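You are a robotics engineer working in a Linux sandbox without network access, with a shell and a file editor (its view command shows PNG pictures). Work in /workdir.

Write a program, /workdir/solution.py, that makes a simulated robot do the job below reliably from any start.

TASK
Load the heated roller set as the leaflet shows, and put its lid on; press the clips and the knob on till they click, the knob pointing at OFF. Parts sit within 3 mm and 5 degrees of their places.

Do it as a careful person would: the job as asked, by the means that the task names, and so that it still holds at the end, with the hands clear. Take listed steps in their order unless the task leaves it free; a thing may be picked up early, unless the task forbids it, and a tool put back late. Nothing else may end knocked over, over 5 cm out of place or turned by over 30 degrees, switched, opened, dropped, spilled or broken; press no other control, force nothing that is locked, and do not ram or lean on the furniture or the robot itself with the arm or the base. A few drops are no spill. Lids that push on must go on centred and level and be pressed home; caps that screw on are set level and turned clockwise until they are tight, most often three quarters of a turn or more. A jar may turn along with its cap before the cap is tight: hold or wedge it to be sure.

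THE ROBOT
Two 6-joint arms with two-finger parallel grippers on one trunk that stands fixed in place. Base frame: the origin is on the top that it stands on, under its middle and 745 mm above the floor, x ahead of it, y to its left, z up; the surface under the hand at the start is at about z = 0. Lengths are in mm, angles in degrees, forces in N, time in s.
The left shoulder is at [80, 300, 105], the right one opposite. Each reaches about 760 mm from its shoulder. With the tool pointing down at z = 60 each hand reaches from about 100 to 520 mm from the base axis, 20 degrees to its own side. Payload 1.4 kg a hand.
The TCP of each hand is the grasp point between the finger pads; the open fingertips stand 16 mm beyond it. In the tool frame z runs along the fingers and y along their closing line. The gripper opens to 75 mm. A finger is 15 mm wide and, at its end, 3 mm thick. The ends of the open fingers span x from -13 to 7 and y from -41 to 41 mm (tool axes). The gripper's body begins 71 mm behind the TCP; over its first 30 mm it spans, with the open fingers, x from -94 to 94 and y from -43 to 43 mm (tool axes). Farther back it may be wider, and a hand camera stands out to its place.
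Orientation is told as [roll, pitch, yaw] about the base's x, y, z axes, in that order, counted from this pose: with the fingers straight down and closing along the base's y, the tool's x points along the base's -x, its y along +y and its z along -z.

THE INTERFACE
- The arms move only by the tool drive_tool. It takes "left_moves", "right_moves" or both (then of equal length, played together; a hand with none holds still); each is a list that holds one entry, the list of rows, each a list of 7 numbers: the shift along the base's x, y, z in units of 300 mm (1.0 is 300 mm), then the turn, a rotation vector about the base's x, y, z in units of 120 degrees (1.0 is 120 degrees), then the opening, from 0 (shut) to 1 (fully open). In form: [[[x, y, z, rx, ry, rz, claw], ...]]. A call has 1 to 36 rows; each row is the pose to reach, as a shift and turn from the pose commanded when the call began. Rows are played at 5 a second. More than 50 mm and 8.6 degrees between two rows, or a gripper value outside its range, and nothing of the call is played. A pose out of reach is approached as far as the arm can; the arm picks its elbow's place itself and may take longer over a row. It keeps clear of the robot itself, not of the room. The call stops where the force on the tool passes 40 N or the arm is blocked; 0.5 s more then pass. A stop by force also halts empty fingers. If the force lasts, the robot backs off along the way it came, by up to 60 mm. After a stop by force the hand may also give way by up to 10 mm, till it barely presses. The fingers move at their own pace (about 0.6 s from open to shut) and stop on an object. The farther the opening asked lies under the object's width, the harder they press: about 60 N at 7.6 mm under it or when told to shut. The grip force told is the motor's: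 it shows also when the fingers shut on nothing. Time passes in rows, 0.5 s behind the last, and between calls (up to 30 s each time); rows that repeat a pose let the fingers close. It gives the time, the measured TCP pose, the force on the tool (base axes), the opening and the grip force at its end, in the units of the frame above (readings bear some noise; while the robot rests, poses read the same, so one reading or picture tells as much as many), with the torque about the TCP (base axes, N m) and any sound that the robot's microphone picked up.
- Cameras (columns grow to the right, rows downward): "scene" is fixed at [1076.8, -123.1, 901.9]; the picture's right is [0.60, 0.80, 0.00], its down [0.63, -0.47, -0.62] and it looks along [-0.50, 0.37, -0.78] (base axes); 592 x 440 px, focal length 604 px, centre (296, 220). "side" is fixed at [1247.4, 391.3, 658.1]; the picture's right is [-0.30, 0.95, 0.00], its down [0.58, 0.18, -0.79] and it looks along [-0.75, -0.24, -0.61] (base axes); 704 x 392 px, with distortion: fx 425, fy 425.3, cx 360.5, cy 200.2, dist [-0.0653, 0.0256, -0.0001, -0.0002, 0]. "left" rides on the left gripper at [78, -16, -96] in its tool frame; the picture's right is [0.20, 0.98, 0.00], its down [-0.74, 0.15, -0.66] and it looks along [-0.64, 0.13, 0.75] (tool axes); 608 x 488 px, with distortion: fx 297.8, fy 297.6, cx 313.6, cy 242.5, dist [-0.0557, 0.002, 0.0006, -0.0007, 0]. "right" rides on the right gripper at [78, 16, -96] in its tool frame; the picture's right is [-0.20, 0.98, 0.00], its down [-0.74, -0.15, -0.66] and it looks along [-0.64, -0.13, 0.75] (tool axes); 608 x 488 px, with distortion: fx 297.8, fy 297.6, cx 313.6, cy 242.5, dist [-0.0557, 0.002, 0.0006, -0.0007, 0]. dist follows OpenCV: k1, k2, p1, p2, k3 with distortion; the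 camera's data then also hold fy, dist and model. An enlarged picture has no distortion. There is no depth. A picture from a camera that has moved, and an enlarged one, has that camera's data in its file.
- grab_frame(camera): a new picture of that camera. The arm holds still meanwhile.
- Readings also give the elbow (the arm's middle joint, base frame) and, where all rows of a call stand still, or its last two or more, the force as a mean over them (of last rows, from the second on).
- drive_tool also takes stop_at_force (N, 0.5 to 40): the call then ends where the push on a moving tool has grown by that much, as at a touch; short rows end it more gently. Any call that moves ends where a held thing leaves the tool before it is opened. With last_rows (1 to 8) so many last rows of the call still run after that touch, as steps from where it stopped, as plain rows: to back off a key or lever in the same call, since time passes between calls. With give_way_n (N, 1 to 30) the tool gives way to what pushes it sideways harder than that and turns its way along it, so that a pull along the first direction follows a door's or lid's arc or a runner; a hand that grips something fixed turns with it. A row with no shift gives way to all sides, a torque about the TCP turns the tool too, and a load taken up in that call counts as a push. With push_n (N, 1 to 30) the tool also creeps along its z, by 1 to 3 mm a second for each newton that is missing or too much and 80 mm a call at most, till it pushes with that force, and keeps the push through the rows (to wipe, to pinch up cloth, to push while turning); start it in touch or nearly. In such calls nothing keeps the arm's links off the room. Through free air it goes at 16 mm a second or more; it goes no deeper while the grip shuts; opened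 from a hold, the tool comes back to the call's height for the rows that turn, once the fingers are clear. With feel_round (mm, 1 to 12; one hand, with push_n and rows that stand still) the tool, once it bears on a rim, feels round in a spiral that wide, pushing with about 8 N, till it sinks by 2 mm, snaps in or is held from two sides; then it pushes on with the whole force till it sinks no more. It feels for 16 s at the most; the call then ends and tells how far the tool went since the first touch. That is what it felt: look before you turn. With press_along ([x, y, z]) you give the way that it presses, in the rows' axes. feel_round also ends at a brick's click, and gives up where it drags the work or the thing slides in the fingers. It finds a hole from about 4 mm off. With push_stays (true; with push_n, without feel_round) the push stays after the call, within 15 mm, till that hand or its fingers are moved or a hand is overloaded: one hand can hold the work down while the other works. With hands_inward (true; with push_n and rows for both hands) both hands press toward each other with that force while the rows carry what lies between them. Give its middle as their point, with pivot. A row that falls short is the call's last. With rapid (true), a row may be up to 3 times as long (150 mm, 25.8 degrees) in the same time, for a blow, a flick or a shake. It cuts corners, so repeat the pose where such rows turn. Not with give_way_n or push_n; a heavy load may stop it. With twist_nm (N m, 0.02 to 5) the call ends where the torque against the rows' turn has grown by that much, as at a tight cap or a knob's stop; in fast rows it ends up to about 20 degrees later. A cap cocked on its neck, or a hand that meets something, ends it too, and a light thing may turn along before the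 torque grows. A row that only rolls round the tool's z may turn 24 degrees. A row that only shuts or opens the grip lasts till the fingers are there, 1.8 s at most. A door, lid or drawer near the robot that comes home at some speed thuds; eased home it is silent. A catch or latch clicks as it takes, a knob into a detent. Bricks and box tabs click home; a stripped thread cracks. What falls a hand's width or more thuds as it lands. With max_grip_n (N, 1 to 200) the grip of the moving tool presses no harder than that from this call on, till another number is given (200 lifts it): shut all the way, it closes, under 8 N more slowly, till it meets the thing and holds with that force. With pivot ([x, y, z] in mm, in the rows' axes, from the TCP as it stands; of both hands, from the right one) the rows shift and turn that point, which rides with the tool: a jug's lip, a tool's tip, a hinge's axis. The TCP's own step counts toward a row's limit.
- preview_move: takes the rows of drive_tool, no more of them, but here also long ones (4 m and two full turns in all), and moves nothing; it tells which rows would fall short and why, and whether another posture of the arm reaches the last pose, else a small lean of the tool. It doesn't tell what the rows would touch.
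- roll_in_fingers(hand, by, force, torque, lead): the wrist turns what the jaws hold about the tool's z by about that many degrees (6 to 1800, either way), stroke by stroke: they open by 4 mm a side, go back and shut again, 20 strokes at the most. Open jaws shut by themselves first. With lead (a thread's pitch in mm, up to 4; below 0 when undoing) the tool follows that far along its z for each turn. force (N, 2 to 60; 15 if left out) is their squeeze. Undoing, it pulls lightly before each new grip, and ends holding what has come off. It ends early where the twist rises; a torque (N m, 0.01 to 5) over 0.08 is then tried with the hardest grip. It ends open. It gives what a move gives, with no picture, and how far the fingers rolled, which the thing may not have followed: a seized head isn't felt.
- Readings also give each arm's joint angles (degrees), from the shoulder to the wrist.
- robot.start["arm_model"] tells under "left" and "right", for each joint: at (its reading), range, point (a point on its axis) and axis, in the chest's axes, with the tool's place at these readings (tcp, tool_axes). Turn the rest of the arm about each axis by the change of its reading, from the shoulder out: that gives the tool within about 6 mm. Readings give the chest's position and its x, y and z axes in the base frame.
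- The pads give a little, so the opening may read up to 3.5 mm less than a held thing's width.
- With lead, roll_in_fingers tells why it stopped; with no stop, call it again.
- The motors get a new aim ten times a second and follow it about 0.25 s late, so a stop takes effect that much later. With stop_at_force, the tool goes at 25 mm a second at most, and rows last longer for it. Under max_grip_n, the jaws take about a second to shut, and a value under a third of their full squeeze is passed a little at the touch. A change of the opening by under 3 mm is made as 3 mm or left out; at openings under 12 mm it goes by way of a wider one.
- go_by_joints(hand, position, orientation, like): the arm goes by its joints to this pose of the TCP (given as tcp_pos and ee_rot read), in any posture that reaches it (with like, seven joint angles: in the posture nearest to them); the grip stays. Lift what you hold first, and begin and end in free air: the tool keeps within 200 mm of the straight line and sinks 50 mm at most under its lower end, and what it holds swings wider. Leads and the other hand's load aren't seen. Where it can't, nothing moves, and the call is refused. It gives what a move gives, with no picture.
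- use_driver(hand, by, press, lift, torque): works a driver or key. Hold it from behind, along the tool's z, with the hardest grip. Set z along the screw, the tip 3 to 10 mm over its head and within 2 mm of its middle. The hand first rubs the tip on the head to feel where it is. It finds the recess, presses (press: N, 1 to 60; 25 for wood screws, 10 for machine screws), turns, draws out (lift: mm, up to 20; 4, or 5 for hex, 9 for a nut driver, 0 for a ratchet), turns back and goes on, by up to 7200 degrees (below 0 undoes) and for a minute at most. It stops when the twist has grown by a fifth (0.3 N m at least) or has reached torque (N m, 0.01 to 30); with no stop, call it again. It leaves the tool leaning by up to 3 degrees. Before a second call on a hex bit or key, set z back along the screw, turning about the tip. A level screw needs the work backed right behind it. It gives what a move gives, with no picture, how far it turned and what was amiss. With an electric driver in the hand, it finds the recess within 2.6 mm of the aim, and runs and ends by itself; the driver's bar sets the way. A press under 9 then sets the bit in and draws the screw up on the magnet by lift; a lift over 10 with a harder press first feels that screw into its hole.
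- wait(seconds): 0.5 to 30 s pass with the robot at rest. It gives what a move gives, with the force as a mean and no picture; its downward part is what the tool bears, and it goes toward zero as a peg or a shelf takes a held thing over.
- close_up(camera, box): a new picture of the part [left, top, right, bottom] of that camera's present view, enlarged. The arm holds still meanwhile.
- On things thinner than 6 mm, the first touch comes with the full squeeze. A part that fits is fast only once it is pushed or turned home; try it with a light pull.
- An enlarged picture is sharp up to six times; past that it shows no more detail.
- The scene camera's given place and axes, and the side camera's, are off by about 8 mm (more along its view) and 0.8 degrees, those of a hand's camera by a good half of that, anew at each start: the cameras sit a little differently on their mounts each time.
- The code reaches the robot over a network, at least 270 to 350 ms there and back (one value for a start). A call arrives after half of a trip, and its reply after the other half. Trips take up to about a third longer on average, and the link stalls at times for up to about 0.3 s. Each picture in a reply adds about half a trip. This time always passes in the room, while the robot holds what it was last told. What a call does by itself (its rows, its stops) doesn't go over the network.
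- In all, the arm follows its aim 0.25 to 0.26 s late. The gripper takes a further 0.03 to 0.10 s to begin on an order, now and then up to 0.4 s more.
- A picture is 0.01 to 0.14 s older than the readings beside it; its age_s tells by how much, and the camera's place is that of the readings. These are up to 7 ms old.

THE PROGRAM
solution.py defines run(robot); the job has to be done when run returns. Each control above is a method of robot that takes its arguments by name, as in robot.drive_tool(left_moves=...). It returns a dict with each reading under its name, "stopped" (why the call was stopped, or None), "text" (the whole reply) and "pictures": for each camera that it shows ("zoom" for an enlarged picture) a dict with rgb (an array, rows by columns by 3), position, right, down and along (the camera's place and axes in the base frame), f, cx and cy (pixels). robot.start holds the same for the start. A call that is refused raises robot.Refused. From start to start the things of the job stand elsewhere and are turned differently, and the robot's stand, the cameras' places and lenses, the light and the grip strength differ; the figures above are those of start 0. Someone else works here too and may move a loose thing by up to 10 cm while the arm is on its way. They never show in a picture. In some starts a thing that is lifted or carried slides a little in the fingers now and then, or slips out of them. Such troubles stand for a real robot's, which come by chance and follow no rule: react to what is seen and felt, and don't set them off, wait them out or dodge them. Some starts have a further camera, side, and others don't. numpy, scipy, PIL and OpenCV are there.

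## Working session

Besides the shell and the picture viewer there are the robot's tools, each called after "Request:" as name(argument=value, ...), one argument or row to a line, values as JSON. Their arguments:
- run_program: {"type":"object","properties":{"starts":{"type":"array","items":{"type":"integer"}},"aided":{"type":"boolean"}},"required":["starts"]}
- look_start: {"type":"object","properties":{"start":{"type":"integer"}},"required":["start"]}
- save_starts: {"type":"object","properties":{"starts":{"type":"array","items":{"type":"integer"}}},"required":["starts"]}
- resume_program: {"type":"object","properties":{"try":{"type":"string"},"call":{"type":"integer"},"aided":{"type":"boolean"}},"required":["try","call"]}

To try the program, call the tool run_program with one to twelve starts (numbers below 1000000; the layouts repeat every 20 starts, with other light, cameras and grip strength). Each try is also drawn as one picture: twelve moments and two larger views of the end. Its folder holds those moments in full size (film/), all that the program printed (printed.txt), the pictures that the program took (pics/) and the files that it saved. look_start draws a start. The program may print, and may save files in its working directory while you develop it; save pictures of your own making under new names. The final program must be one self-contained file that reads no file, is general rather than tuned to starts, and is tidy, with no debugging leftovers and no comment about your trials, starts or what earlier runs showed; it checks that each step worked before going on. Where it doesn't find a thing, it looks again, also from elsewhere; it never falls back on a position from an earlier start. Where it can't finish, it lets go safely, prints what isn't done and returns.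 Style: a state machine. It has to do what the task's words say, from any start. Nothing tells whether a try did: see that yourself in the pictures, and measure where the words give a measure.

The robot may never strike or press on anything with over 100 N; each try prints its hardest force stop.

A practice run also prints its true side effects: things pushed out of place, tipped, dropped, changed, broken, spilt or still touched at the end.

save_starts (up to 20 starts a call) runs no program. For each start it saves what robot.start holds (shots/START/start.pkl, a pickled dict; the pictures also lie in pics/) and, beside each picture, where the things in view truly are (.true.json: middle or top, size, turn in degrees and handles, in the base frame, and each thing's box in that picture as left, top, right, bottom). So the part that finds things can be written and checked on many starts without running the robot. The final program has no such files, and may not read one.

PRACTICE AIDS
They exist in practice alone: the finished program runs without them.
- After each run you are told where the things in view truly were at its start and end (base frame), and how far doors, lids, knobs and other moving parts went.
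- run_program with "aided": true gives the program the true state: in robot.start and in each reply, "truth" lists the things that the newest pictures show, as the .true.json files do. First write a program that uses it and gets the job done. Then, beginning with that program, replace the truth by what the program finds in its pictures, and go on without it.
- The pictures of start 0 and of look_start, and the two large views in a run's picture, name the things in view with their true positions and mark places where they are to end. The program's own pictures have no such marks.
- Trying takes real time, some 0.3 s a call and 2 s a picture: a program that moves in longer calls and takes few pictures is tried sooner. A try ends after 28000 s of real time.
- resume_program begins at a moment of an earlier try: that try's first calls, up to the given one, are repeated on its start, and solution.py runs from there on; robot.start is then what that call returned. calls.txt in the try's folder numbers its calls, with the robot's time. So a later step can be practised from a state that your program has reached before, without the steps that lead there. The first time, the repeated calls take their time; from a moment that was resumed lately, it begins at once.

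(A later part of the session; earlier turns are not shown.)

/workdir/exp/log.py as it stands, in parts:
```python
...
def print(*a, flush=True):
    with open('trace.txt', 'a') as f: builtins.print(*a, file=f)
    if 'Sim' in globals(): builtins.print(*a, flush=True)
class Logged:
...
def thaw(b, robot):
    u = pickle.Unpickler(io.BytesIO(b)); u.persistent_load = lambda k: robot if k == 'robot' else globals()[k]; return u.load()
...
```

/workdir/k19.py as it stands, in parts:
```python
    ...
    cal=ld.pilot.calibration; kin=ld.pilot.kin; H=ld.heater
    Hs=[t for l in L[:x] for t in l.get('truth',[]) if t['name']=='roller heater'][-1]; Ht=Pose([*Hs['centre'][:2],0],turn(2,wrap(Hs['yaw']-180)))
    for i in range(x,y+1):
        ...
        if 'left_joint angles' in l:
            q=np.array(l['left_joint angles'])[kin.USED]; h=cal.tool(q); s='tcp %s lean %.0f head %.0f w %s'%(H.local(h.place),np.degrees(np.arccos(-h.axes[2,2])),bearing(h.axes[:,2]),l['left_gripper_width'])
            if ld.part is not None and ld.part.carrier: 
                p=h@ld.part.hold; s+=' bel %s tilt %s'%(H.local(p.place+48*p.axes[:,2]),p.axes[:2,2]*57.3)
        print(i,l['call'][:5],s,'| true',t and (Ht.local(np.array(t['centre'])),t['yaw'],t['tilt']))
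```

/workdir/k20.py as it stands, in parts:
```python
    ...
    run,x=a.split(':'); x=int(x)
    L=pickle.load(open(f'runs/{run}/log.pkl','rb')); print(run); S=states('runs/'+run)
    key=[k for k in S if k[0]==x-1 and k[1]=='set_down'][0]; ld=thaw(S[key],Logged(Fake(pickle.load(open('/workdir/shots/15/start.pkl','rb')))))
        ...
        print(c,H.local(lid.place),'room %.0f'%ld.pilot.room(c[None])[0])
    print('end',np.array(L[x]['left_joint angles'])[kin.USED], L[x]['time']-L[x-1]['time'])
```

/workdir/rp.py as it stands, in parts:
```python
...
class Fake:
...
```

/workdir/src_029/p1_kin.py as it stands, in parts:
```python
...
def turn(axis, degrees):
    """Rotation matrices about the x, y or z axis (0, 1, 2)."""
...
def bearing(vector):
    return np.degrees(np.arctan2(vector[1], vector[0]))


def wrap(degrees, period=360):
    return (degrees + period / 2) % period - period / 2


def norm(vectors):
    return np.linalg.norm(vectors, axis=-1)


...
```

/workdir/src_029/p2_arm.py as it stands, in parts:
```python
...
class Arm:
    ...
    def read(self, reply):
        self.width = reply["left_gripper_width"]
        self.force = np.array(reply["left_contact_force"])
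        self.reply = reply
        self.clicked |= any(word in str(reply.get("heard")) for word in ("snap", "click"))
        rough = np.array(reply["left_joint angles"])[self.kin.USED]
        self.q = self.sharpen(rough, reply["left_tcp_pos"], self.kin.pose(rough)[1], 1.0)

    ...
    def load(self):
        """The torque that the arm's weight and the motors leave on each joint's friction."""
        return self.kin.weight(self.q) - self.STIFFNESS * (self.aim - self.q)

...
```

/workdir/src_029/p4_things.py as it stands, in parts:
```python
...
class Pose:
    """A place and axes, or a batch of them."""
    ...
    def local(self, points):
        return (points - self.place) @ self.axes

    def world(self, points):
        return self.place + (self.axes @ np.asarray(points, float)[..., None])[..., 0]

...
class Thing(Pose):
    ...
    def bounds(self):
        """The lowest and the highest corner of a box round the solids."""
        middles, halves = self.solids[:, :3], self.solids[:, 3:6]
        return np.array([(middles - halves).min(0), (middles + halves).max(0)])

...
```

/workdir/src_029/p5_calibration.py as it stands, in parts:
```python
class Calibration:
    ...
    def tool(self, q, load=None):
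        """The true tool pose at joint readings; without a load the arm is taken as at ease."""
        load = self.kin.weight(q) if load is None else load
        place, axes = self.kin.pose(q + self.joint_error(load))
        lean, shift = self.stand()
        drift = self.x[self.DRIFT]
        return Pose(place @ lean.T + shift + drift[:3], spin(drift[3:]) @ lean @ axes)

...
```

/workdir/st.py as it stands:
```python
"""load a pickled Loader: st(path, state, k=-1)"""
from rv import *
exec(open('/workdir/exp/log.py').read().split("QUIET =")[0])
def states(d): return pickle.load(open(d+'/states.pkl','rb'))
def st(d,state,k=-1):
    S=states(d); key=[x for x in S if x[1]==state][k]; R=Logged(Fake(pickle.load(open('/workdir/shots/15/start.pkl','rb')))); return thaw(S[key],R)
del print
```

```bash
cd /workdir && cat > k21.py <<'E'
from st import *
np.set_printoptions(precision=1,suppress=True,linewidth=200,sign=' ')
# truth of the moving thing of a kind between calls, against belief
for a in sys.argv[1:]:
    run,x,y,word=a.split(':'); x=int(x); y=int(y)
    L=pickle.load(open(f'runs/{run}/log.pkl','rb')); print(run); S=states('runs/'+run); names={k[0]:k[1] for k in S}
    for i in range(x,y+1):
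        key=max([k for k in S if k[0]<=i],key=lambda k:(k[0],list(S).index(k))); ld=thaw(S[key],Logged(Fake(pickle.load(open('/workdir/shots/15/start.pkl','rb')))))
        cal=ld.pilot.calibration; kin=ld.pilot.kin; H=ld.heater
        Hs=[t for l in L[:i] for t in l.get('truth',[]) if t['name']=='roller heater'][-1]; Ht=Pose([*Hs['centre'][:2],0],turn(2,wrap(Hs['yaw']-180)))
        l=L[i]; s=''
        if 'left_joint angles' in l:
            q=np.array(l['left_joint angles'])[kin.USED]; h=cal.tool(q); s='tcp %s lean %.0f head %.0f w %s F %s'%(H.local(h.place),np.degrees(np.arccos(-h.axes[2,2])),bearing(h.axes[:,2]),l['left_gripper_width'],l['left_contact_force'])
            if ld.part is not None and ld.part.carrier is ld.hand: 
                p=h@ld.part.hold; s+=' bel %s tilt %s'%(H.local(p.world(ld.part.bounds.mean(0))),p.axes[:2,2]*57.3)
        ref=H.local(ld.part.middle) if ld.part is not None else np.zeros(3)
        T=sorted([t for t in l.get('truth',[]) if word in t['name']],key=lambda t:norm(Ht.local(np.array(t['centre']))-ref))
        print(i,key[1][:6],l['call'][:5],s,'| true',T and (Ht.local(np.array(T[0]['centre'])),T[0]['tilt']),l.get('heard') or '')
E
python3 k21.py 029_start33:118:160:large | cut -c1-220; grep -n "fit" runs/029_start33/trace.txt | sed -n 8,40p | cut -c1-120
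```

```text
029_start33
118 grasp close  | true (array([-205.,  -58.,   40.]), 0) 
119 grasp drive tcp [-203.6  -58.8   60. ] lean 40 head 11 w 31.7 F [0.3, 0.7, 0.3] | true (array([-205.,  -58.,   40.]), 0) 
120 carry drive tcp [-203.9  -55.9   85.5] lean 40 head 11 w 31.7 F [0.8, -0.2, -0.4] bel [-203.2  -55.7   64. ] tilt [-0.2 -0. ] | true (array([-206.,  -57.,   66.]), 0) 
121 carry drive tcp [-21.1 -38.5 173.5] lean 41 head -20 w 31.7 F [2.4, -1.9, 0.3] bel [-20.2 -38.7 152. ] tilt [-0.9  0.1] | true (array([-337.,    8.,   40.]), 0) 
122 align close  | true (array([-23., -38., 151.]), 1) 
123 align drive tcp [ 12.3 -51.3 156.7] lean 39 head -20 w 31.7 F [2.8, -1.2, 0.4] bel [ 10.6 -51.1 132.4] tilt [ 0.8 -0.3] | true (array([ 10., -50., 134.]), 1) 
124 align close  | true (array([ 10., -50., 134.]), 1) 
125 align drive tcp [  5.3 -48.6 165. ] lean 39 head -21 w 31.7 F [-0.6, 0.3, -1.3] bel [  3.6 -48.6 140.7] tilt [ 0.7  0.2] | true (array([  3., -48., 142.]), 0) 
126 align drive tcp [  7.9 -49.7 158.4] lean 39 head -21 w 31.7 F [0.6, 0.3, -2.5] bel [  6.  -49.8 134.1] tilt [ 1.1  0.4] | true (array([  5., -50., 136.]), 1) 
127 align drive tcp [  6.5 -50.3 160.2] lean 39 head -21 w 31.7 F [0.7, 0.0, 0.6] bel [  4.6 -50.4 135.9] tilt [ 1.1  0.5] | true (array([  4., -50., 137.]), 1) 
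128 align drive tcp [  6.6 -49.9 160.2] lean 39 head -21 w 31.7 F [-1.6, 1.1, -1.8] bel [  4.8 -49.9 135.9] tilt [ 1.   0.2] | true (array([  4., -49., 137.]), 1) 
129 insert drive tcp [  7.  -49.3 160.3] lean 39 head -21 w 31.7 F [3.2, -1.9, 0.5] bel [ 15.2 -53.2 129.1] tilt [ 6.1 -2. ] | true (array([  4., -50., 137.]), 1) 
130 insert drive tcp [  7.7 -49.6 153.1] lean 38 head -21 w 31.7 F [-2.0, 0.1, -3.2] bel [ 15.5 -53.4 121.7] tilt [ 6.9 -2.2] | true (array([  4., -50., 130.]), 1) 
131 insert drive tcp [  6.7 -48.8 142.2] lean 48 head -20 w 31.7 F [-2.0, 0.6, -0.7] bel [ 19.8 -54.1 112.9] tilt [-2.9  0.9] | true (array([  7., -50., 119.]), 9) 
132 align drive tcp [  6.1 -47.4 163.4] lean 47 head -20 w 31.7 F [2.7, -0.8, -0.5] bel [ 18.9 -52.4 133.9] tilt [-2.4  0.4] | true (array([  6., -49., 140.]), 8) 
133 align drive tcp [ -1.2 -45.1 165.2] lean 45 head -21 w 31.7 F [3.2, -1.4, 0.4] bel [ 10.1 -49.9 135. ] tilt [ 0.4 -0.3] | true (array([ -2., -45., 142.]), 5) 
134 align close  | true (array([ -2., -45., 142.]), 5) 
135 align drive tcp [  0.9 -46.5 163.5] lean 45 head -21 w 31.7 F [0.0, -0.2, -0.9] bel [ 12.3 -51.5 133.4] tilt [ 0.3  0.2] | true (array([  0., -47., 140.]), 6) 
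136 align drive tcp [ -0.1 -45.5 158.8] lean 44 head -20 w 31.7 F [4.2, -1.4, 1.8] bel [ 10.8 -50.3 128.5] tilt [ 1.2  0.2] | true (array([ -1., -47., 136.]), 5) 
137 align drive tcp [ -0.4 -45.4 164.3] lean 45 head -20 w 31.7 F [2.0, -1.3, 0.3] bel [ 10.9 -50.4 134.2] tilt [ 0.6  0.5] | true (array([ -1., -47., 141.]), 6) 
138 align drive tcp [ -0.5 -45.3 162.3] lean 44 head -20 w 31.7 F [-0.5, 0.2, -1.4] bel [ 10.6 -50.3 132.2] tilt [ 0.9  0.4] | true (array([ -1., -47., 139.]), 5) 
139 insert drive tcp [  0.2 -45.9 160.1] lean 44 head -20 w 31.7 F [-0.2, -0.6, -1.2] bel [ 11.8 -51.  129.5] tilt [ 0.8 -0.1] | true (array([  0., -47., 137.]), 5) 
140 insert drive tcp [  1.  -46.7 153.2] lean 43 head -21 w 31.7 F [-0.8, 0.6, -1.5] bel [ 12.3 -51.8 122.5] tilt [ 1.4 -0.5] | true (array([  0., -48., 130.]), 4) 
141 releas drive tcp [  2.9 -47.  147.2] lean 48 head -21 w 31.7 F [0.5, 0.0, 2.0] bel [ 16.3 -52.9 117.4] tilt [-2.7  1. ] | true (array([  4., -49., 125.]), 9) 
142 releas drive tcp [  2.9 -47.  147.2] lean 48 head -21 w 43.6 F [0.1, 0.3, 1.8] bel [ 16.3 -52.9 117.4] tilt [-2.7  1. ] | true (array([  1., -48., 118.]), 22) 
143 verify drive tcp [  2.5 -47.7 148. ] lean 48 head -21 w 43.6 F [-0.9, -0.5, -1.8] | true (array([  1., -48., 118.]), 22) 
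144 verify close  | true (array([  1., -48., 118.]), 22) 
145 verify drive tcp [ -6.7 -47.4 150.2] lean 28 head -35 w 43.6 F [-5.1, 2.7, -4.0] | true (array([  1., -48., 118.]), 22) 
146 verify close  | true (array([  1., -48., 118.]), 22) 
147 verify drive tcp [-43.6 -57.9 190.7] lean 28 head -5 w 43.6 F [-4.5, 2.5, -1.4] | true (array([  1., -50., 118.]), 23) 
148 verify close  | true (array([  1., -50., 118.]), 23) 
149 verify drive tcp [ -2.9 -41.1 158.1] lean 29 head -17 w 43.9 F [10.3, -2.9, 7.4] | true (array([  7., -43., 118.]), 21) 
150 approa close  | true (array([  7., -43., 118.]), 21) 
151 approa drive tcp [ -6.8 -46.2 182. ] lean 63 head -25 w 48.8 F [-0.7, 0.3, -0.7] | true (array([  8., -42., 118.]), 21) 
152 recove close  | true (array([  8., -42., 118.]), 21) 
153 recove drive tcp [ -6.5 -46.6 182.2] lean 63 head -25 w 54.8 F [-0.2, 0.1, 1.0] | true (array([  8., -42., 118.]), 21) 
154 search drive tcp [ -6.5 -46.6 182.7] lean 63 head -25 w 54.8 F [0.5, -0.1, -1.9] | true (array([  8., -42., 118.]), 21) 
155 search drive tcp [-126.7  -50.9  128.8] lean 30 head -71 w 54.8 F [0.1, -0.3, -1.3] | true (array([  5., -44., 118.]), 22) 
156 search close  | true (array([  5., -44., 118.]), 22) 
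157 search drive tcp [-70.8 156.3 107.2] lean 20 head -84 w 54.8 F [-0.9, 0.6, -2.5] | true (array([  5., -44., 118.]), 22) 
158 search close  | true (array([  5., -44., 118.]), 22) 
159 search drive tcp [  36.   193.6  118.4] lean 40 head -55 w 54.8 F [4.8, 1.2, 1.6] | true (array([  5., -44., 118.]), 22) 
160 search close  | true (array([  5., -44., 118.]), 22) 
88:    fit large roller [604.6  88.7  50.9] 1.00 0.48 moved [-0.9 -0.1 -0.3]
97:    fit large roller [518.9 102.1 119.5] 0.72 0.43 moved [-2.7  0.1 -2.2]
98:    fit large roller [517.9 102.4 119.8] 0.80 0.48 moved [-3.6  0.3 -2. ]
99:    fit large roller [519.6 101.7 118.9] 0.89 0.47 moved [-2.  -0.3  6.1]
102:    fit large roller [551.7  90.8 102.3] 0.83 0.43 moved [ 0.3 -0.2  0.2]
103:    fit large roller [556.6  89.   95.9] 0.95 0.45 moved [ 5.2 -1.9 -6.2]
104:    fit large roller [558.7  88.3  95.4] 1.00 0.45 moved [ 7.3 -2.7  2.3]
109:    fit large roller [551.3  91.  103.9] 0.85 0.48 moved [ 0.6  0.  -0.4]
110:    fit large roller [552.3  90.9 103.5] 0.85 0.48 moved [ 1.6 -0.1 -0.8]
111:    fit large roller [553.7  90.3 103.1] 0.85 0.48 moved [ 3.1 -0.7  7.8]
112:    fit large roller [550.7  91.   86.3] 0.32 0.60 moved [0. 0. 0.]
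118:    fit large roller [553.5  88.7  51.2] 0.00 0.48 moved [0. 0. 0.]
121:    fit large roller [553.5  88.5  51.2] 0.39 0.72 moved [0. 0. 0.]
124:    fit large roller [553.6  88.9  51.2] 0.26 0.49 moved [0. 0. 0.]
127:    fit large roller [553.8  88.7  51.2] 0.32 0.56 moved [0. 0. 0.]
129:    fit large roller [553.8  88.7  51.2] 0.37 1.84 moved [0. 0. 0.]
130:    fit large roller [553.8  88.7  61.2] 0.38 1.86 moved [0. 0. 0.]
134:    fit large roller [554.7  88.4  88.5] 0.27 0.66 moved [0. 0. 0.]
135:    fit large roller [554.7  88.4  88.5] 0.27 0.66 moved [0. 0. 0.]
142:    fit clip [541.8 287.8   9. ] 0.50 1.22 moved [0. 0. 0.]
158:    fit large roller [519.2 102.8 120.7] 0.75 0.57 moved [-1.   0.4 -0. ]
159:    fit large roller [526.6  99.6 110.5] 0.76 0.60 moved [  6.4  -2.8 -10.2]
160:    fit large roller [526.9  99.5 110.4] 0.76 0.60 moved [ 6.7 -2.8 -1.3]
161:    fit large roller [520.2 102.3 102.7] 0.36 0.84 moved [0. 0. 0.]
164:    fit large roller [521.3  95.1  94.5] 0.82 0.52 moved [-0.   0.1  0. ]
165:    fit large roller [521.7  95.2  93.9] 0.56 0.45 moved [ 0.4  0.2 -0.6]
166:    fit large roller [519.   95.8  87.1] 0.82 0.52 moved [-2.3  0.8  1.6]
167:    fit large roller [519.4  95.8  86.9] 0.82 0.52 moved [-2.   0.8 10.4]
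172:    fit large roller [522.4 105.3 125.9] 0.77 0.62 moved [-0.2  0.1  0.1]
173:    fit large roller [522.6 105.2 125.8] 0.48 0.84 moved [0. 0. 0.]
174:    fit large roller [522.6 105.2 116.8] 0.45 0.76 moved [0. 0. 0.]
175:    fit large roller [522.6 105.2 107.8] 0.41 0.82 moved [0. 0. 0.]
178:    fit large roller [552.7  89.8 113. ] 0.83 0.43 moved [-0.8 -0.2  0.1]
```

```bash
cd /workdir && python3 rv.py 4 400 029_start33:122,124,127,134,137,144,146,152; sed -n 150,375p src/p4_things.py
```

```text
    def held_badly(self):
        """Whether it has slid down to the fingertips."""
        return self.hold.inverse().place[2] > self.GRASP[2] + 10

    def grasps(self):
        """Tool poses in the part's axes, by lean and spin, with their spins and drawbacks."""
        leans, spins = np.meshgrid(self.LEANS, self.SPINS, indexing="ij")
        drawbacks = 0.35 * abs(leans) + 2 * abs(wrap(spins, self.FLATS or 1))
        return Pose(turn(2, spins) @ self.GRASP, hand_axes(spins, leans)), spins, drawbacks

    def squeeze(self, hand):
        """The hand has shut on the part, which centres it and turns its flats to the pads."""
        self.attach(hand)
        if self.FLATS:
            skew = wrap(bearing(self.hold.axes[1]) - 90, self.FLATS)
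            self.hold.axes = self.hold.axes @ turn(2, skew)
        self.hold.place[1] -= self.hold.world(self.GRASP[2] * Z)[1]

    def stands_out(self, edges, view, things):
        """Which edges are in sight and not seen against a part of the same colour."""
        seen = self.in_sight(edges[:, :3], view, things)
        beyond = edges[:, :3] + 2 * (edges[:, :3] - view.place)
        for other in things:
            if other is not self and other.colour == self.colour:
                seen &= ~shaded(other.local(edges[:, :3]), other.local(beyond), other.solids, 1.5)
        return seen

    def fit(self, views, things, spread=None, frame=np.eye(3), reach=5.0):
        """Moves the part to where its edges show in some views, if they do.

        The spread tells how far it may be off along and about the frame's axes.
        Gives the share of the edges in sight that fit, and how well it is in sight.
        """
        before, middle = self + 0, self.middle
        basis = np.kron(np.eye(2), frame) * (self.RESTING if spread is None else spread)
        state, fitting, in_sight = np.zeros(6), 0, 0
        for share in (1, 0.5, 0.25, 0):
            sightings, fitting, in_sight = [], 0, 0
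            for view in views:
                edges = self.world_edges(view)
                seen = self.stands_out(edges, view, things)
                limit = max(share * reach * view.focal / max(norm(middle - view.place), 40), 2.5)
                sightings.append(Sighting(view, self, edges[seen], limit))
                in_sight += seen.sum() / np.clip(len(edges), 30, 60)
            sought = sum(sighting.sought for sighting in sightings)
            if sought < 12 or sum(len(sighting.points) for sighting in sightings) < 8:
                break
            for _ in range(3):
                miss, twists, weights = map(np.concatenate, zip(
                    *(sighting.misses(middle) for sighting in sightings)))
                rows = twists @ basis
                state = np.linalg.solve(np.eye(6) + rows.T * weights @ rows,
                                        rows.T * weights @ (rows @ state - miss))
                shift, swing = np.split(basis @ state, 2)
                self.place = middle + shift + spin(swing) @ (before.place - middle)
                self.axes = spin(swing) @ before.axes
            fitting = (abs(miss) < 0.7 + 0.4 * norm(twists[:, :3])).sum() / sought
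        if fitting < 0.55 or state @ state > 25:
            self.move_to(before)
            return min(fitting, 0.5), in_sight
        return fitting, in_sight

    def hunt(self, view, middle, half, cell, step):
        """Sets the part on its best-showing pose in a square of places; gives its score."""
        span = np.arange(-half, half + 0.01, cell)
        shifts = np.array(list(product(span, span, [0])))
        swings = wrap(np.arange(0, self.SYMMETRY, step), self.SYMMETRY)
        best = (-1, None)
        for heading in bearing(self.axes[:, 1]) - 90 + swings:
            self.move_to(Pose(middle, turn(2, heading)) @ self.stance)
            scores = view.votes(self.world_edges(view), shifts, 0.8 * cell)
            if scores.max() > best[0]:
                best = (scores.max(), self + shifts[scores.argmax()])
        self.move_to(best[1])
        return best[0]

    def refine(self, view):
        """Hunts more finely, close to where the part is."""
        cell, middle = 0.375 * self.CELL, (self @ self.stance.inverse()).place
        return self.hunt(view, middle, 3 * cell, cell, min(self.TURN_STEP, 30) / 2.5)


class Roller(Part):
    SYMMETRY, HEIGHT = 10, 62.0
    GRASP, LEANS, SPINS = np.array([0, 0, 52]), [*range(20, 73, 4), 90, -90], range(0, 360, 10)
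    HOVER, ENTRY, ENGAGED, DEPTHS, RELEASE = 54, 45, 39, (16, 30), 10

    def __init__(self, size):
        self.colour, self.radius = size, 16.5 - 3 * size
        self.width = 2 * self.radius
        self.name = ("large", "medium", "small")[size] + " roller"
        self.on_its_side = Pose([-self.HEIGHT / 2, 0, self.radius], turn(1, 90))
        super().__init__([cylinder(0, 0, self.radius, (0, self.HEIGHT))])

    def grasps(self):
        """A roller that lies is taken less deeply, so that the fingertips clear the mat."""
        poses, spins, drawbacks = super().grasps()
        if abs(self.axes[2, 2]) < 0.5:
            poses = poses + (20.5 - self.radius) * self.axes[2]
        return poses, spins, drawbacks

    def squeeze(self, hand):
        """The pads also lay its axis in their plane."""
        axis, closing, gripped = self.axes[:, 2], hand.axes[:, 1], self.world(self.GRASP)
        self.axes = spin(np.degrees(axis @ closing) * np.cross(closing, axis)) @ self.axes
        self.place = gripped - self.axes @ self.GRASP
        super().squeeze(hand)

    def edges(self, eye):
        top = self.HEIGHT * Z
        edges = [rim(top, self.radius, 24, self.colour, eye, 1),
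                 flanks(9 * Z, self.radius - 1.2, 42, 9, self.colour, eye)]
        if not isinstance(self.carrier, Heater):
            edges.append(rim(0 * Z, self.radius, 24, self.colour, eye, -1))
        if eye[2] - self.HEIGHT > 0.35 * norm(eye[:2]):
            edges.append(circle(top, 3.1, 8, BRIGHT))
        return np.vstack(edges)


class FallenRoller(Roller):
    """What is looked for when a roller may lie on its side, with either end its top."""

    SYMMETRY, TURN_STEP = 180, 15

    def __init__(self, size):
        super().__init__(size)
        self.stance = self.on_its_side

    def edges(self, eye):
        edges = super().edges(eye)
        return edges[edges[:, 9] != BRIGHT]


class Clip(Part):
    """Its jaws face each other along x; the slot between them runs along y.

    It is taken across its jaws only to get it out of a tight place.
    """

    name, width = "clip", 24.0
    SYMMETRY, FLATS, GIVE, CLICKS = 180, 90, 13, True
    GRASP, LEANS = np.array([-4, 0, 33]), range(16, 61, 4)
    SPINS = [end + skew for end in (0, 180) for skew in (-22, -11, 0, 11, 22, 90)]
    HOVER, ENTRY, ENGAGED, DEPTHS, RELEASE = 30, 21, 14.3, (6, 12), 3
    PRESS = Pose([-3, 0, 40], hand_axes(0, 13))
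    JAW = [(3.2, 17.5), (3.2, 4), (5, 0), (10.4, 0), (10.4, 9), (8.5, 17), (8.25, 36), (6, 36),
           (2, 22.4)]
    PROFILE = np.vstack([JAW, np.flip(JAW, 0) * [-1, 1]])
    SECTION = cv2.fillPoly(np.zeros((400, 400), np.uint8), [np.int32(4 * PROFILE + [200, 128])], 1)

    def __init__(self):
        super().__init__([box((-10, 10), (-12, 12), (0, 14)),
                          box((-8.4, 8.4), (-12, 12), (14, 36))])

    @property
    def held_badly(self):
        return super().held_badly or abs(self.hold.axes[1, 0]) > 0.7

    def grasps(self):
        poses, spins, drawbacks = super().grasps()
        return poses, spins, drawbacks + 60 * (spins % 180 == 90)

    def edges(self, eye):
        """The edges beside which the eye sees past the clip."""
        edges = prism(self.PROFILE, 12, 2.2, DARK, eye)
        across = np.cross(edges[:, :3] - eye, edges[:, 3:6])
        across *= (np.sign((across * edges[:, 6:9]).sum(1)) / (norm(across) + 1e-9))[:, None]
        sights = edges[:, :3] + 1.5 * across - eye
        shares = 1 + np.arange(-40, 41, 1.5) / norm(sights)[:, None]
        x, y, z = np.moveaxis(eye + shares[..., None] * sights[:, None], -1, 0)
        inside = self.SECTION[tuple(np.int32(np.clip([4 * z + 128, 4 * x + 200], 0, 399)))]
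        return edges[~(inside * (abs(y) < 12)).any(1)]


class Knob(Part):
    """Its pointer lies along x."""

    name, width = "knob", 26.5
    HEIGHT, RADIUS, TWIST, CLICKS, TURN_STEP = 17.1, 13.6, 4, True, 360
    GRASP, LEANS, SPINS = np.array([-2, 0, 20]), (12, 16), range(0, 360, 10)
    HOVER, ENTRY, ENGAGED, DEPTHS, RELEASE = 21, 11.5, 8.5, (1, 1), 8
    PRESS = Pose([-2, 0, 20], hand_axes(0, 13))

    def __init__(self):
        super().__init__([cylinder(0, 0, self.RADIUS, (0, self.HEIGHT))])

    def edges(self, eye):
        top = self.HEIGHT * Z
        return np.vstack(
            [rim(top, self.RADIUS - 0.6, 28, DARK, eye, 1),
             rim(0 * Z, self.RADIUS - 0.35, 28, DARK, eye, -1),
             flanks(Z, self.RADIUS, self.HEIGHT - 2, 4, DARK, eye),
             segment(top + [1.3, -1, 0], top + [1.3, 1, 0], -X, 2, BRIGHT)]
            + [segment(top + [2, 1.3 * side, 0], top + [12, 1.3 * side, 0], side * Y, 8, BRIGHT)
               for side in (-1, 1)])


class Lid(Part):
    """A clear box, long along x, with a handle of a stem and a head on its top."""

    name, width, colour, weight = "lid", 26.5, TINT, 1.5
    SYMMETRY, TWIST, LEVER, CELL, TURN_STEP = 180, 1.5, 1.6, 8, 6
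    GRASP, LEANS, SPINS = np.array([0, 0, 94]), range(36, 61, 4), range(0, 360, 5)
    HOVER, STOPS, ENTRY, DEPTHS, RELEASE = 76, (48, 17), 7.5, (-2, -2), 16
    TOP, NECK, HEAD, RANGE, RESTING = 72.0, 92.0, 96.0, 560, np.array([6, 6, 2, 0.7, 0.7, 4])
    PARKING = np.array([241, 124, MAT])
    BODY_SHAPE = rounded((97.4, 71.7), [(0, 9.4), (65.8, 9.4), (70.9, 8.2), (72.1, 4.5)])
    HEAD_SHAPE = rounded((0, 0), [(87.8, 11), (90.8, 13.6), (95.2, 13.6), (95.8, 11)])

    def __init__(self):
        super().__init__([box((-107, 107), (-81, 81), (0, self.TOP)),
                          cylinder(0, 0, 11, (self.TOP, 90)), cylinder(0, 0, 14, (90, self.HEAD))])

    @cached_property
    def skin(self):
        """The box is open below."""
        points = super().skin
        return points[(abs(points) > [100, 75, 70]).any(1)]

    def edges(self, eye):
        head = outline(self.HEAD_SHAPE, 2.5, TINT, eye)
        pieces = [outline(self.BODY_SHAPE, 8, TINT, eye), head[head[:, 8] > -0.5],
                  flanks((self.TOP + 3) * Z, 10.6, 11, 6, TINT, eye)]
        hiding = self.solids[1:], self.solids[:1], self.solids[::2]
        return np.vstack([edges[~shaded(edges[:, :3], eye, solids, 0.3)]
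                          for edges, solids in zip(pieces, hiding)])Traceback (most recent call last):
  File "/workdir/rv.py", line 37, in <module>
    run,ks=a.split(':'); ks=[int(k) for k in ks.split(',')]; V=rv(run,ks); ims+=[show(V[k],crop=(0,0,608,int(sys.argv[2]))) for k in ks]
                                                                                      ~^^^
KeyError: 127
```

```bash
cd /workdir && cat rv.py st.py; cat k15.py | head -40; sed -n 1,150p src/p4_things.py
```

```text
"""rebuild the views of a logged run: rv(run) -> {call: View (with .things, .truth)}"""
from ms import *
def rv(run,only=None):
    Lg=pickle.load(open(f'/workdir/runs/{run}/log.pkl','rb')); st=dict(Lg[0]); f0=f'/workdir/runs/{run}/pics/000_left.png'
    st['pictures']={'left':pic(f0 if os.path.exists(f0) else '/workdir/shots/15/pics/000_left.png')}
    fs=sorted(glob.glob(f'/workdir/runs/{run}/pics/*zoom.png')); calls=[(i,l) for i,l in enumerate(Lg) if l['call']=='close_up']; out={}; kin=Kinematics(st)
    for f,(i,l) in zip(fs,calls):
        if 'x' not in l or (only is not None and i not in only): continue
        v=View(pic(f),l['q'],l['load'],l['width']); H=Heater(); C=Calibration(kin,st,H); C.x=l['x'].copy(); C.cov=l['cov'].astype(float); C.place_view(v); hand=Hand(); hand.move_to(v.tool); v.mask(hand.outlines(v.width))
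        v.f=f; v.C=C; v.H=H; v.hand=hand; v.things=[]; v.truth=l.get('truth')
        for n,c,p,a,car in l['things']:
            if n=='Heater': v.things.append(H); continue
            t=Roller(c) if n=='Roller' else globals()[n](); t.move_to(Pose(p,a)); t.car=car; v.things.append(t); t.attach({'Heater':H,'Hand':hand}.get(car))
        out[i]=v
    return out
def show(v,z=1,gain=1.2,things=None,crop=None):
    im=wire(v,[],z,gain); m=cv2.resize(v.free,None,fx=z,fy=z,interpolation=cv2.INTER_NEAREST); cs,_=cv2.findContours(m.astype(np.uint8),cv2.RETR_LIST,cv2.CHAIN_APPROX_SIMPLE); cv2.drawContours(im,cs,-1,(0,160,0),1)
    for t in things or v.things:
        e=t.seen_edges(v,v.things)
        if len(e): paint(v,e[:,:3],z,(0,255,255),im)
    cv2.putText(im,v.f[-12:-9],(4,14),0,.5,(0,0,255),1)
    return im if crop is None else im[int(crop[1]*z):int(crop[3]*z),int(crop[0]*z):int(crop[2]*z)]
def zoomv(run,k):
    """the zoom picture at call k, placed like the look just before it"""
    Lg=pickle.load(open(f'/workdir/runs/{run}/log.pkl','rb')); j=max(i for i in range(k) if 'x' in Lg[i]); v=rv(run,[j])[j]
    fs=sorted(glob.glob(f'/workdir/runs/{run}/pics/*zoom.png')); calls=[i for i,l in enumerate(Lg) if l['call']=='close_up']
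    f=fs[calls.index(k)]; w=View(pic(f),v.q,v.load,v.width); v.C.place_view(w); w.mask(v.hand.outlines(v.width)); w.f=f; w.C=v.C; w.H=v.H; w.hand=v.hand; w.things=v.things; return w
def passes(v,part,z=1,gain=1.3,crop=None):
    im=wire(v,[],z,gain); e=part.world_edges(v); e=e[part.stands_out(e,v,v.things)]
    if len(e):
        paint(v,e[:,:3],z,(0,0,255),im); s=Sighting(v,part,e,2.5); m,g,w=s.misses(part.middle); ok=abs(m)<.7+.4*norm(g[:,:3]); P=part.world(s.points)
        for sel,c in ((ok,(0,255,0)),(~ok,(0,255,255))): paint(v,P[sel],z,c,im)
    return im if crop is None else im[int(crop[1]*z):int(crop[3]*z),int(crop[0]*z):int(crop[2]*z)]
if __name__=='__main__':
    ims=[]
    for a in sys.argv[3:]:
        run,ks=a.split(':'); ks=[int(k) for k in ks.split(',')]; V=rv(run,ks); ims+=[show(V[k],crop=(0,0,608,int(sys.argv[2]))) for k in ks]
    mont('/workdir/v/a.png',ims,int(sys.argv[1]))
"""load a pickled Loader: st(path, state, k=-1)"""
from rv import *
exec(open('/workdir/exp/log.py').read().split("QUIET =")[0])
def states(d): return pickle.load(open(d+'/states.pkl','rb'))
def st(d,state,k=-1):
    S=states(d); key=[x for x in S if x[1]==state][k]; R=Logged(Fake(pickle.load(open('/workdir/shots/15/start.pkl','rb')))); return thaw(S[key],R)
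del print
from st import *
np.set_printoptions(precision=0,suppress=True,linewidth=220)
L=st(sys.argv[1],'align',int(sys.argv[2])); p=L.pilot; part=L.part; p.sync()
goal=p.calibration.solve(L.tool_for(part.HOVER))[0]; print('from',p.arm.q,'to',goal)
ends = p.kin.pose(np.array([p.arm.q, goal]))[1]; halfway = Rotation.from_matrix(ends).mean().as_matrix()
home,sh=p.calibration.solve(Pose(p.kin.base+[270,-90,250],halfway)); print('home',home,sh)
for level in (135,175):
    up,down=p.raised(p.arm.q,level),p.raised(goal,level)[::-1]
    print(level,'up',p.room(up),'down',p.room(down),up[-1],down[0])
    for across in (np.linspace(up[-1],down[0],16),np.r_[np.linspace(up[-1],home,8),np.linspace(home,down[0],8)]):
      T=p.calibration.tool(across)@part.hold
      print('  across',p.room(across),'\n  tilt',np.degrees(np.arccos(T.axes[:,2,2])),'\n  xyz',T.place[::3].ravel())


MAT = 9.0


class Pose:
    """A place and axes, or a batch of them."""

    def __init__(self, place=0 * Z, axes=np.eye(3)):
        self.place, self.axes = np.array(place, float), np.array(axes, float)

    def local(self, points):
        return (points - self.place) @ self.axes

    def world(self, points):
        return self.place + (self.axes @ np.asarray(points, float)[..., None])[..., 0]

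    def __matmul__(self, other):
        return Pose(self.world(other.place), self.axes @ other.axes)

    def __add__(self, shift):
        return Pose(self.place + shift, self.axes)

    def __getitem__(self, index):
        return Pose(self.place[index], self.axes[index])

    def inverse(self):
        return Pose(-self.place @ self.axes, self.axes.T)

    def move_to(self, pose):
        self.place, self.axes = pose.place.copy(), pose.axes.copy()


class Thing(Pose):
    """A rigid thing: its pose, its solids and the edges by which it is seen."""

    colour = None

    def __init__(self, solids):
        super().__init__()
        self.solids = np.array(solids)
        self.carrier = self.hold = None

    def edges(self, eye):
        """The edges seen from an eye, all in the thing's own axes."""
        raise NotImplementedError

    def attach(self, carrier):
        """From now on the thing moves with the carrier, or with nothing."""
        self.carrier, self.hold = carrier, carrier and carrier.inverse() @ self

    def world_edges(self, view):
        edges = self.edges(self.local(view.place))
        edges[:, :9] = (edges[:, :9].reshape(-1, 3, 3) @ self.axes.T).reshape(-1, 9)
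        edges[:, :3] += self.place
        return edges

    def seen_edges(self, view, things):
        edges = self.world_edges(view)
        return edges[self.in_sight(edges[:, :3], view, things)]

    def in_sight(self, points, view, things):
        seen = view.shows(points)
        for other in things:
            if other is not self and other.colour != TINT and seen.any():
                seen[seen] = ~shaded(other.local(points[seen]), other.local(view.place),
                                     other.solids, 0.8)
        return seen

    def distances(self, points):
        return distances(self.local(points), self.solids)

    @cached_property
    def bounds(self):
        """The lowest and the highest corner of a box round the solids."""
        middles, halves = self.solids[:, :3], self.solids[:, 3:6]
        return np.array([(middles - halves).min(0), (middles + halves).max(0)])

    @cached_property
    def skin(self):
        """Points spread over the solids' surfaces."""
        points = []
        for solid in self.solids:
            counts = np.clip(solid[3:6] // 6 + 2, 3, 9).astype(int)
            grid = np.array(list(product(*(np.linspace(-1, 1, count) for count in counts))))
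            grid = grid[abs(grid).max(1) == 1]
            if solid[6]:
                grid[:, :2] /= np.maximum(norm(grid[:, :2]), 1)[:, None]
            points.append(solid[:3] + grid * solid[3:6])
        return np.vstack(points)


class Heater(Thing):
    """Its origin is on the table under its middle; x runs from the rail to the far posts."""

    DECK, POST_TOP = 51.2, 96.0
    POSTS = np.array([[[-40 + 52 * i, 52 * (size - 1), 51.2] for i in range(4)]
                      for size in range(3)])
    POST_RADII, RING_RADII = (8, 6.5, 5), (19.9, 17, 13.9)
    SLOTS = np.array([[-118, y, 51.2] for y in (-72, -38, -4, 30)])
    SPINDLE, LID_SEAT = np.array([-118, 72, 52.5]), np.array([38, 0, 51.2])

    def __init__(self):
        super().__init__(
            [box((-155, 155), (-95, 95), (MAT, 51)), cylinder(*self.SPINDLE[:2], 3, (51, 64)),
             box((-120.5, -115.5), (-89, 47), (51, 69))]
            + [box((-126, -110), (y - 3.5, y + 3.5), (51, 72)) for y in range(-89, 48, 34)]
            + [box((x - 1, x + 1), (-86, 86), (51, 57.5)) for x in (-73, 149)]
            + [box((-74, 150), (y - 1, y + 1), (51, 57.5)) for y in (-85.3, 85.3)]
            + [cylinder(x, y, self.POST_RADII[size], (51, self.POST_TOP - 1))
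               for size in range(3) for x, y, _ in self.POSTS[size]])

    def edges(self, eye):
        edges = [rim(self.SPINDLE, 8, 16, DARK, eye, 1),
                 rim(self.SPINDLE - 1.3 * Z, 8, 16, DARK, eye, -1)]
        for size, row in enumerate(self.POSTS):
            radius = self.POST_RADII[size]
            for post in row:
                edges += [circle(post, self.RING_RADII[size], 24, size),
                          flanks(post + 8 * Z, radius, 33, 4, ANY, eye)]
        edges = np.vstack(edges)
        near = norm(eye - edges[:, :3]) < min(450, 5 * (eye[2] - self.DECK))
        return edges[near & ~shaded(edges[:, :3], eye, self.solids, -0.5)]


class Part(Thing):
    """A loose thing that goes on the heater; its origin is the middle of its foot.

    SYMMETRY: the turn that leaves it alike. FLATS: the turn from one flat to the next, if any.
    TWIST: how far it may turn in the fingers.
    GRASP, LEANS, SPINS: where the TCP takes it, and from which ways.
    HOVER, ENTRY: the heights over its seat at which it is clear, and meets what guides it.
    STOPS: the heights between those two at which the way down is checked.
    DEPTHS: the heights over its seat between which it is taken down to be let go.
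    ENGAGED: the height under which its seat keeps it upright.
    RELEASE: how far the fingers then open. LEVER: the mm that a degree of turn counts for.
    GIVE: how far the fingers may shut under its width. stance: how it is looked for.
    """

    colour, weight, stance = DARK, 0.0, Pose()
    SYMMETRY, FLATS, TWIST, LEVER, GIVE, CLICKS = 360, None, 0.8, 0.35, 9, False
    RANGE, CELL, TURN_STEP, STOPS = 420, 4, 30, ()
    RESTING = np.array([5, 5, 1, 0.4, 0.4, 10])

    @property
    def middle(self):
        return self.world(self.bounds.mean(0))

    @property
    def held_badly(self):
```

```bash
cd /workdir && cat src/p3_vision.py
```

```text
PURPLE, PINK, TEAL, BRIGHT, DARK, TINT, ANY = range(7)
HUES = (268, 338, 176)


def tint(rgb):
    """How much green is missing: what the clear lid does to whatever is seen through it."""
    return 3 * (rgb[..., 0] + rgb[..., 2] - 2 * rgb[..., 1]) / (rgb.sum(-1) + 30)


class View:
    """An undistorted picture of the hand camera, with the arm's state when it was taken."""

    def __init__(self, picture, q, load, width):
        self.rgb = picture["rgb"].astype(np.float32)
        self.focal = picture["f"]
        self.centre = np.array([picture["cx"], picture["cy"]]) - 0.5
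        self.size = np.array(self.rgb.shape[1::-1])
        self.q, self.load, self.width = q, load, width
        self.place = self.axes = self.tool = self.free = None

    def pixels(self, points):
        local = (points - self.place) @ self.axes
        return local[..., :2] / np.maximum(local[..., 2:], 1) * self.focal + self.centre

    def rays(self, pixels):
        flat = (pixels - self.centre) / self.focal
        return np.concatenate([flat, np.ones_like(flat[..., :1])], -1) @ self.axes.T

    @staticmethod
    def sample(image, pixels):
        if not pixels.size:
            return np.zeros(pixels.shape[:-1] + image.shape[2:])
        grid = pixels.astype(np.float32).reshape(len(pixels), -1, 2)
        values = cv2.remap(image, grid[..., 0], grid[..., 1], cv2.INTER_LINEAR)
        return values.reshape(pixels.shape[:-1] + image.shape[2:])

    def shows(self, points):
        """Which points lie in the picture and clear of the gripper."""
        return self.sample(self.free, self.pixels(points)[:, None])[:, 0] > 0.99

    def mask(self, outlines):
        """Marks the picture as free but for its margin and some convex bodies."""
        self.free = np.zeros(self.rgb.shape[:2], np.float32)
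        self.free[5:-5, 5:-5] = 1
        for corners in outlines:
            hull = cv2.convexHull(np.int32(self.pixels(corners)))
            cv2.fillConvexPoly(self.free, hull, 0)
            cv2.polylines(self.free, [hull], True, 0, int(3 + self.focal / 60))

    @cached_property
    def colours(self):
        """How much each pixel looks purple, pink and teal, from 0 to 1."""
        rgb = cv2.GaussianBlur(self.rgb, (0, 0), 1.2)
        coarse = rgb[::6, ::6].reshape(-1, 3)
        grey = (coarse.min(1) > 0.72 * coarse.max(1)) & (abs(coarse.mean(1) - 150) < 95)
        cast = np.median(coarse[grey] / coarse[grey].mean(1)[:, None], 0) if grey.any() else 1
        hue, chroma, value = cv2.split(cv2.cvtColor(np.float32(rgb / cast), cv2.COLOR_RGB2HSV))
        vivid = np.clip((chroma * value / (value + 12) - 0.14) / 0.14, 0, 1)
        return np.dstack([vivid * np.clip((32 - abs(wrap(hue - middle))) / 12, 0, 1)
                          for middle in HUES])

    @cached_property
    def traits(self):
        """One picture for each kind of edge, higher on the edge's inner side."""
        light = 2 * np.log(cv2.GaussianBlur(self.rgb.max(2), (0, 0), 0.8) + 10)
        return [*cv2.split(self.colours), light, -light - 3 * self.colours.max(2),
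                2.5 * tint(cv2.GaussianBlur(self.rgb, (0, 0), 1.2))]

    def normals(self, edges):
        """The edges' outward normals in the picture."""
        at = self.pixels(edges[:, :3])
        along, outward = (self.pixels(edges[:, :3] + 0.1 * edges[:, k:k + 3]) - at for k in (3, 6))
        normal = along[:, ::-1] * [-1, 1] / (norm(along)[:, None] + 1e-12)
        return normal * np.where((normal * outward).sum(1) < 0, -1, 1)[:, None]

    def votes(self, edges, shifts, gap):
        """How well the edges show when moved by each shift, judged a gap to either side."""
        edges = edges[edges[:, 9] != ANY]
        at = self.pixels(edges[:, :3] + shifts[:, None])
        depth = max((edges[:, :3].mean(0) - self.place) @ self.axes[:, 2], 40)
        across = self.normals(edges) * max(1.5, gap * self.focal / depth)
        drop = np.zeros(at.shape[:2])
        for kind in np.unique(edges[:, 9]).astype(int):
            these = edges[:, 9] == kind
            drop[:, these] = (self.sample(self.traits[kind], at[:, these] - across[these])
                              - self.sample(self.traits[kind], at[:, these] + across[these]))
        return (np.clip(drop, -0.5, 1) * self.sample(self.free, at)).mean(1)

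    def measure(self, edges, reach):
        """Looks for each edge across its predicted place.

        Gives the edges' normals in the picture, where each was found, and whether it was.
        """
        at, normal = self.pixels(edges[:, :3]), self.normals(edges)
        along = normal[:, ::-1] * [-1, 1]
        far = int(np.ceil(reach))
        steps = np.arange(-far - 3, far + 4)
        line = at[:, None] + steps[:, None] * normal[:, None]
        profile = sum(self.sample(self.rgb, line + k * along[:, None]) for k in (-1, 0, 1)) / 3
        red, green, blue = np.moveaxis(profile, -1, 0)
        total = red + green + blue + 30
        light = 0.7 * np.log(total)
        traits = np.stack([3 * (blue - green) / total, 2 * (red - green) / total,
                           2.4 * (green - red) / total, light, -light, tint(profile)], -1)
        drops = traits[:, 2:-4] - traits[:, 4:-2]
        drops = np.dstack([drops, norm(drops[..., :4])])
        each = np.arange(len(edges))
        drops = drops[each, :, edges[:, 9].astype(int)]
        share = abs(steps[3:-3]) / (reach + 0.5)
        best = (drops * (1 - 0.5 * share ** 2) * (share < 1)).argmax(1)
        window = profile[each[:, None], best[:, None] + np.arange(7)]
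        inner, outer = window[:, :2].mean(1), window[:, 5:].mean(1)
        contrast = (inner - outer)[:, None]
        mix = ((window - outer[:, None]) * contrast).sum(-1) / ((contrast ** 2).sum(-1) + 1e-6)
        offset = best - far + np.clip(np.clip(mix[:, 1:6], -0.2, 1.2).sum(1) - 2.5, -1.5, 1.5)
        return normal, at + offset[:, None] * normal, drops[each, best] > 0.06


class Sighting:
    """Where a view shows some edges of a thing, looked for within a reach of pixels."""

    def __init__(self, view, thing, edges, reach, slack=0.15):
        normals, found, strong = view.measure(edges, reach)
        self.view, self.thing, self.reach, self.sought = view, thing, reach, len(edges)
        self.points = thing.local(edges[strong, :3])
        self.normals, self.found = normals[strong], found[strong]
        self.slack = np.broadcast_to(slack, len(edges))[strong]

    def misses(self, pivot):
        """How many pixels each edge is off now, and how that changes as the thing shifts,
        and turns about a pivot. Also the edges' robust weights; many count as fewer.
        """
        view, points = self.view, self.thing.world(self.points)
        local = (points - view.place) @ view.axes
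        slope = np.c_[self.normals, -(self.normals * local[:, :2]).sum(1) / local[:, 2]]
        gradient = (slope * view.focal / local[:, 2:]) @ view.axes.T
        miss = ((view.pixels(points) - self.found) * self.normals).sum(1)
        noise = np.hypot(max(0.4, self.reach / 5), self.slack * norm(gradient))
        weights = 1 / (noise ** 2 + miss ** 2) / max(1, len(miss) / 80)
        return miss, np.c_[gradient, np.radians(np.cross(points - pivot, gradient))], weights


def edge_rows(points, along, outward, kind):
    """Edge samples, one a row: point, direction, outward normal, kind of contrast."""
    return np.c_[points, points * 0 + along, points * 0 + outward, np.full(len(points), kind)]


def circle(middle, radius, count, kind):
    outward = turn(2, np.arange(count) * 360 / count)[..., 0]
    return edge_rows(middle + radius * outward, np.cross(Z, outward), outward, kind)


def segment(start, end, outward, count, kind):
    start, end = np.array(start, float), np.array(end, float)
    points = np.linspace(start, end, 2 * count + 1)[1::2]
    return edge_rows(points, (end - start) / norm(end - start), outward, kind)


def rim(middle, radius, count, kind, eye, facing):
    """The part of a cylinder's top (facing 1) or bottom (-1) rim that outlines it."""
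    edges = circle(middle, radius, count, kind)
    side_seen = ((eye - edges[:, :3]) * edges[:, 6:9]).sum(1) > 0
    edges[:, 8] = facing
    return edges[side_seen != ((eye[2] - middle[2]) * facing > 0)]


def outline(corners, spacing, kind, eye):
    """The outline of a convex body, given by points on it, as seen from the eye."""
    sight = np.clip(eye, corners.min(0), corners.max(0)) - eye + 1e-6
    local = (corners - eye) @ np.linalg.svd(sight[None])[2].T
    flat = local[:, 1:] / np.maximum(abs(local[:, :1]), 1)
    loop = corners[cv2.convexHull(np.float32(flat), returnPoints=False)[:, 0]]
    sides = np.roll(loop, -1, axis=0) - loop
    lengths = norm(sides)
    ends = np.cumsum(lengths)
    marks = np.arange(spacing / 2, ends[-1], spacing)
    index = np.searchsorted(ends, marks)
    along = sides[index] / lengths[index, None]
    points = loop[index] + along * (marks - (ends - lengths)[index])[:, None]
    outward = np.cross(points - eye, along)
    outward *= (np.sign(((points - corners.mean(0)) * outward).sum(1)) / norm(outward))[:, None]
    return edge_rows(points, along, outward, kind)


def rounded(core, levels):
    """Points on a body whose level sections are a rectangle, grown by a radius at each height."""
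    ways = turn(2, np.arange(7.5, 360, 15))[..., 0]
    return np.vstack([np.sign(ways) * [*core, 0] + radius * ways + z * Z for z, radius in levels])


def prism(profile, half, spacing, kind, eye):
    """Where an anticlockwise profile in x and z, drawn out along y, turns away from the eye."""
    corners = np.insert(np.array(profile, float), 1, 0, axis=1)
    sides = np.roll(corners, -1, axis=0) - corners
    normals = np.cross(Y, sides) / norm(sides)[:, None]
    seen = ((eye - corners) * normals).sum(1) > 0
    edges = []
    for i, (corner, side, normal) in enumerate(zip(corners, sides, normals)):
        if seen[i] != seen[i - 1]:
            edges.append(segment(corner - half * Y, corner + half * Y, normal + normals[i - 1],
                                 int(2 * half / spacing), kind))
        for end in (-1, 1):
            if norm(side) > spacing and seen[i] != (eye[1] * end > half):
                start = corner + end * half * Y
                edges.append(segment(start, start + side, normal + end * Y,
                                     int(norm(side) / spacing), kind))
    return np.vstack(edges)


def flanks(foot, radius, height, count, kind, eye):
    """The two outlines of an upright cylinder, as seen from the eye."""
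    sight = (eye - foot)[:2]
    half = np.degrees(np.arccos(min(1, radius / (norm(sight) + 1e-9))))
    sides = turn(2, bearing(sight) + np.array([half, -half]))[..., 0]
    return np.vstack([segment(foot + radius * side, foot + radius * side + height * Z,
                              side, count, kind) for side in sides])


def box(x, y, z):
    """A solid from its spans: middle, half sizes, and whether it is round."""
    spans = np.array([x, y, z], float)
    return np.r_[spans.mean(1), np.ptp(spans, axis=1) / 2, 0]


def cylinder(x, y, radius, z):
    return np.array([x, y, np.mean(z), radius, radius, np.ptp(z) / 2, 1])


def distances(points, solids):
    """Signed distance from points to the nearest of some solids."""
    offset = abs(points[..., None, :] - solids[:, :3])
    is_round = solids[:, 6] > 0
    offset[..., is_round, 0] = norm(offset[..., is_round, :2])
    offset[..., is_round, 1] = -1e3
    offset -= solids[:, 3:6]
    return (norm(np.maximum(offset, 0)) + np.minimum(offset.max(-1), 0)).min(-1)


def shaded(points, eye, solids, grow):
    """Which points have one of the solids, grown by some mm, between them and the eye."""
    half = np.maximum(solids[:, 3:6] + grow, 0.05)
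    start, way = points[:, None] - solids[:, :3], (eye - points)[:, None] + 1e-9
    faces = np.stack([(-half - start) / way, (half - start) / way])
    a, b = (way[..., :2] ** 2).sum(-1), (start * way)[..., :2].sum(-1)
    root = np.sqrt(np.maximum(b * b - a * ((start[..., :2] ** 2).sum(-1) - half[:, 0] ** 2), 0))
    is_round = solids[:, 6] > 0
    enter = np.maximum(faces.min(0).max(-1), np.where(is_round, (-b - root) / a, 0))
    leave = np.minimum(faces.max(0).min(-1), np.where(is_round, (root - b) / a, 1))
    return (np.minimum(leave, 1) > np.maximum(enter, 0)).any(1)
```

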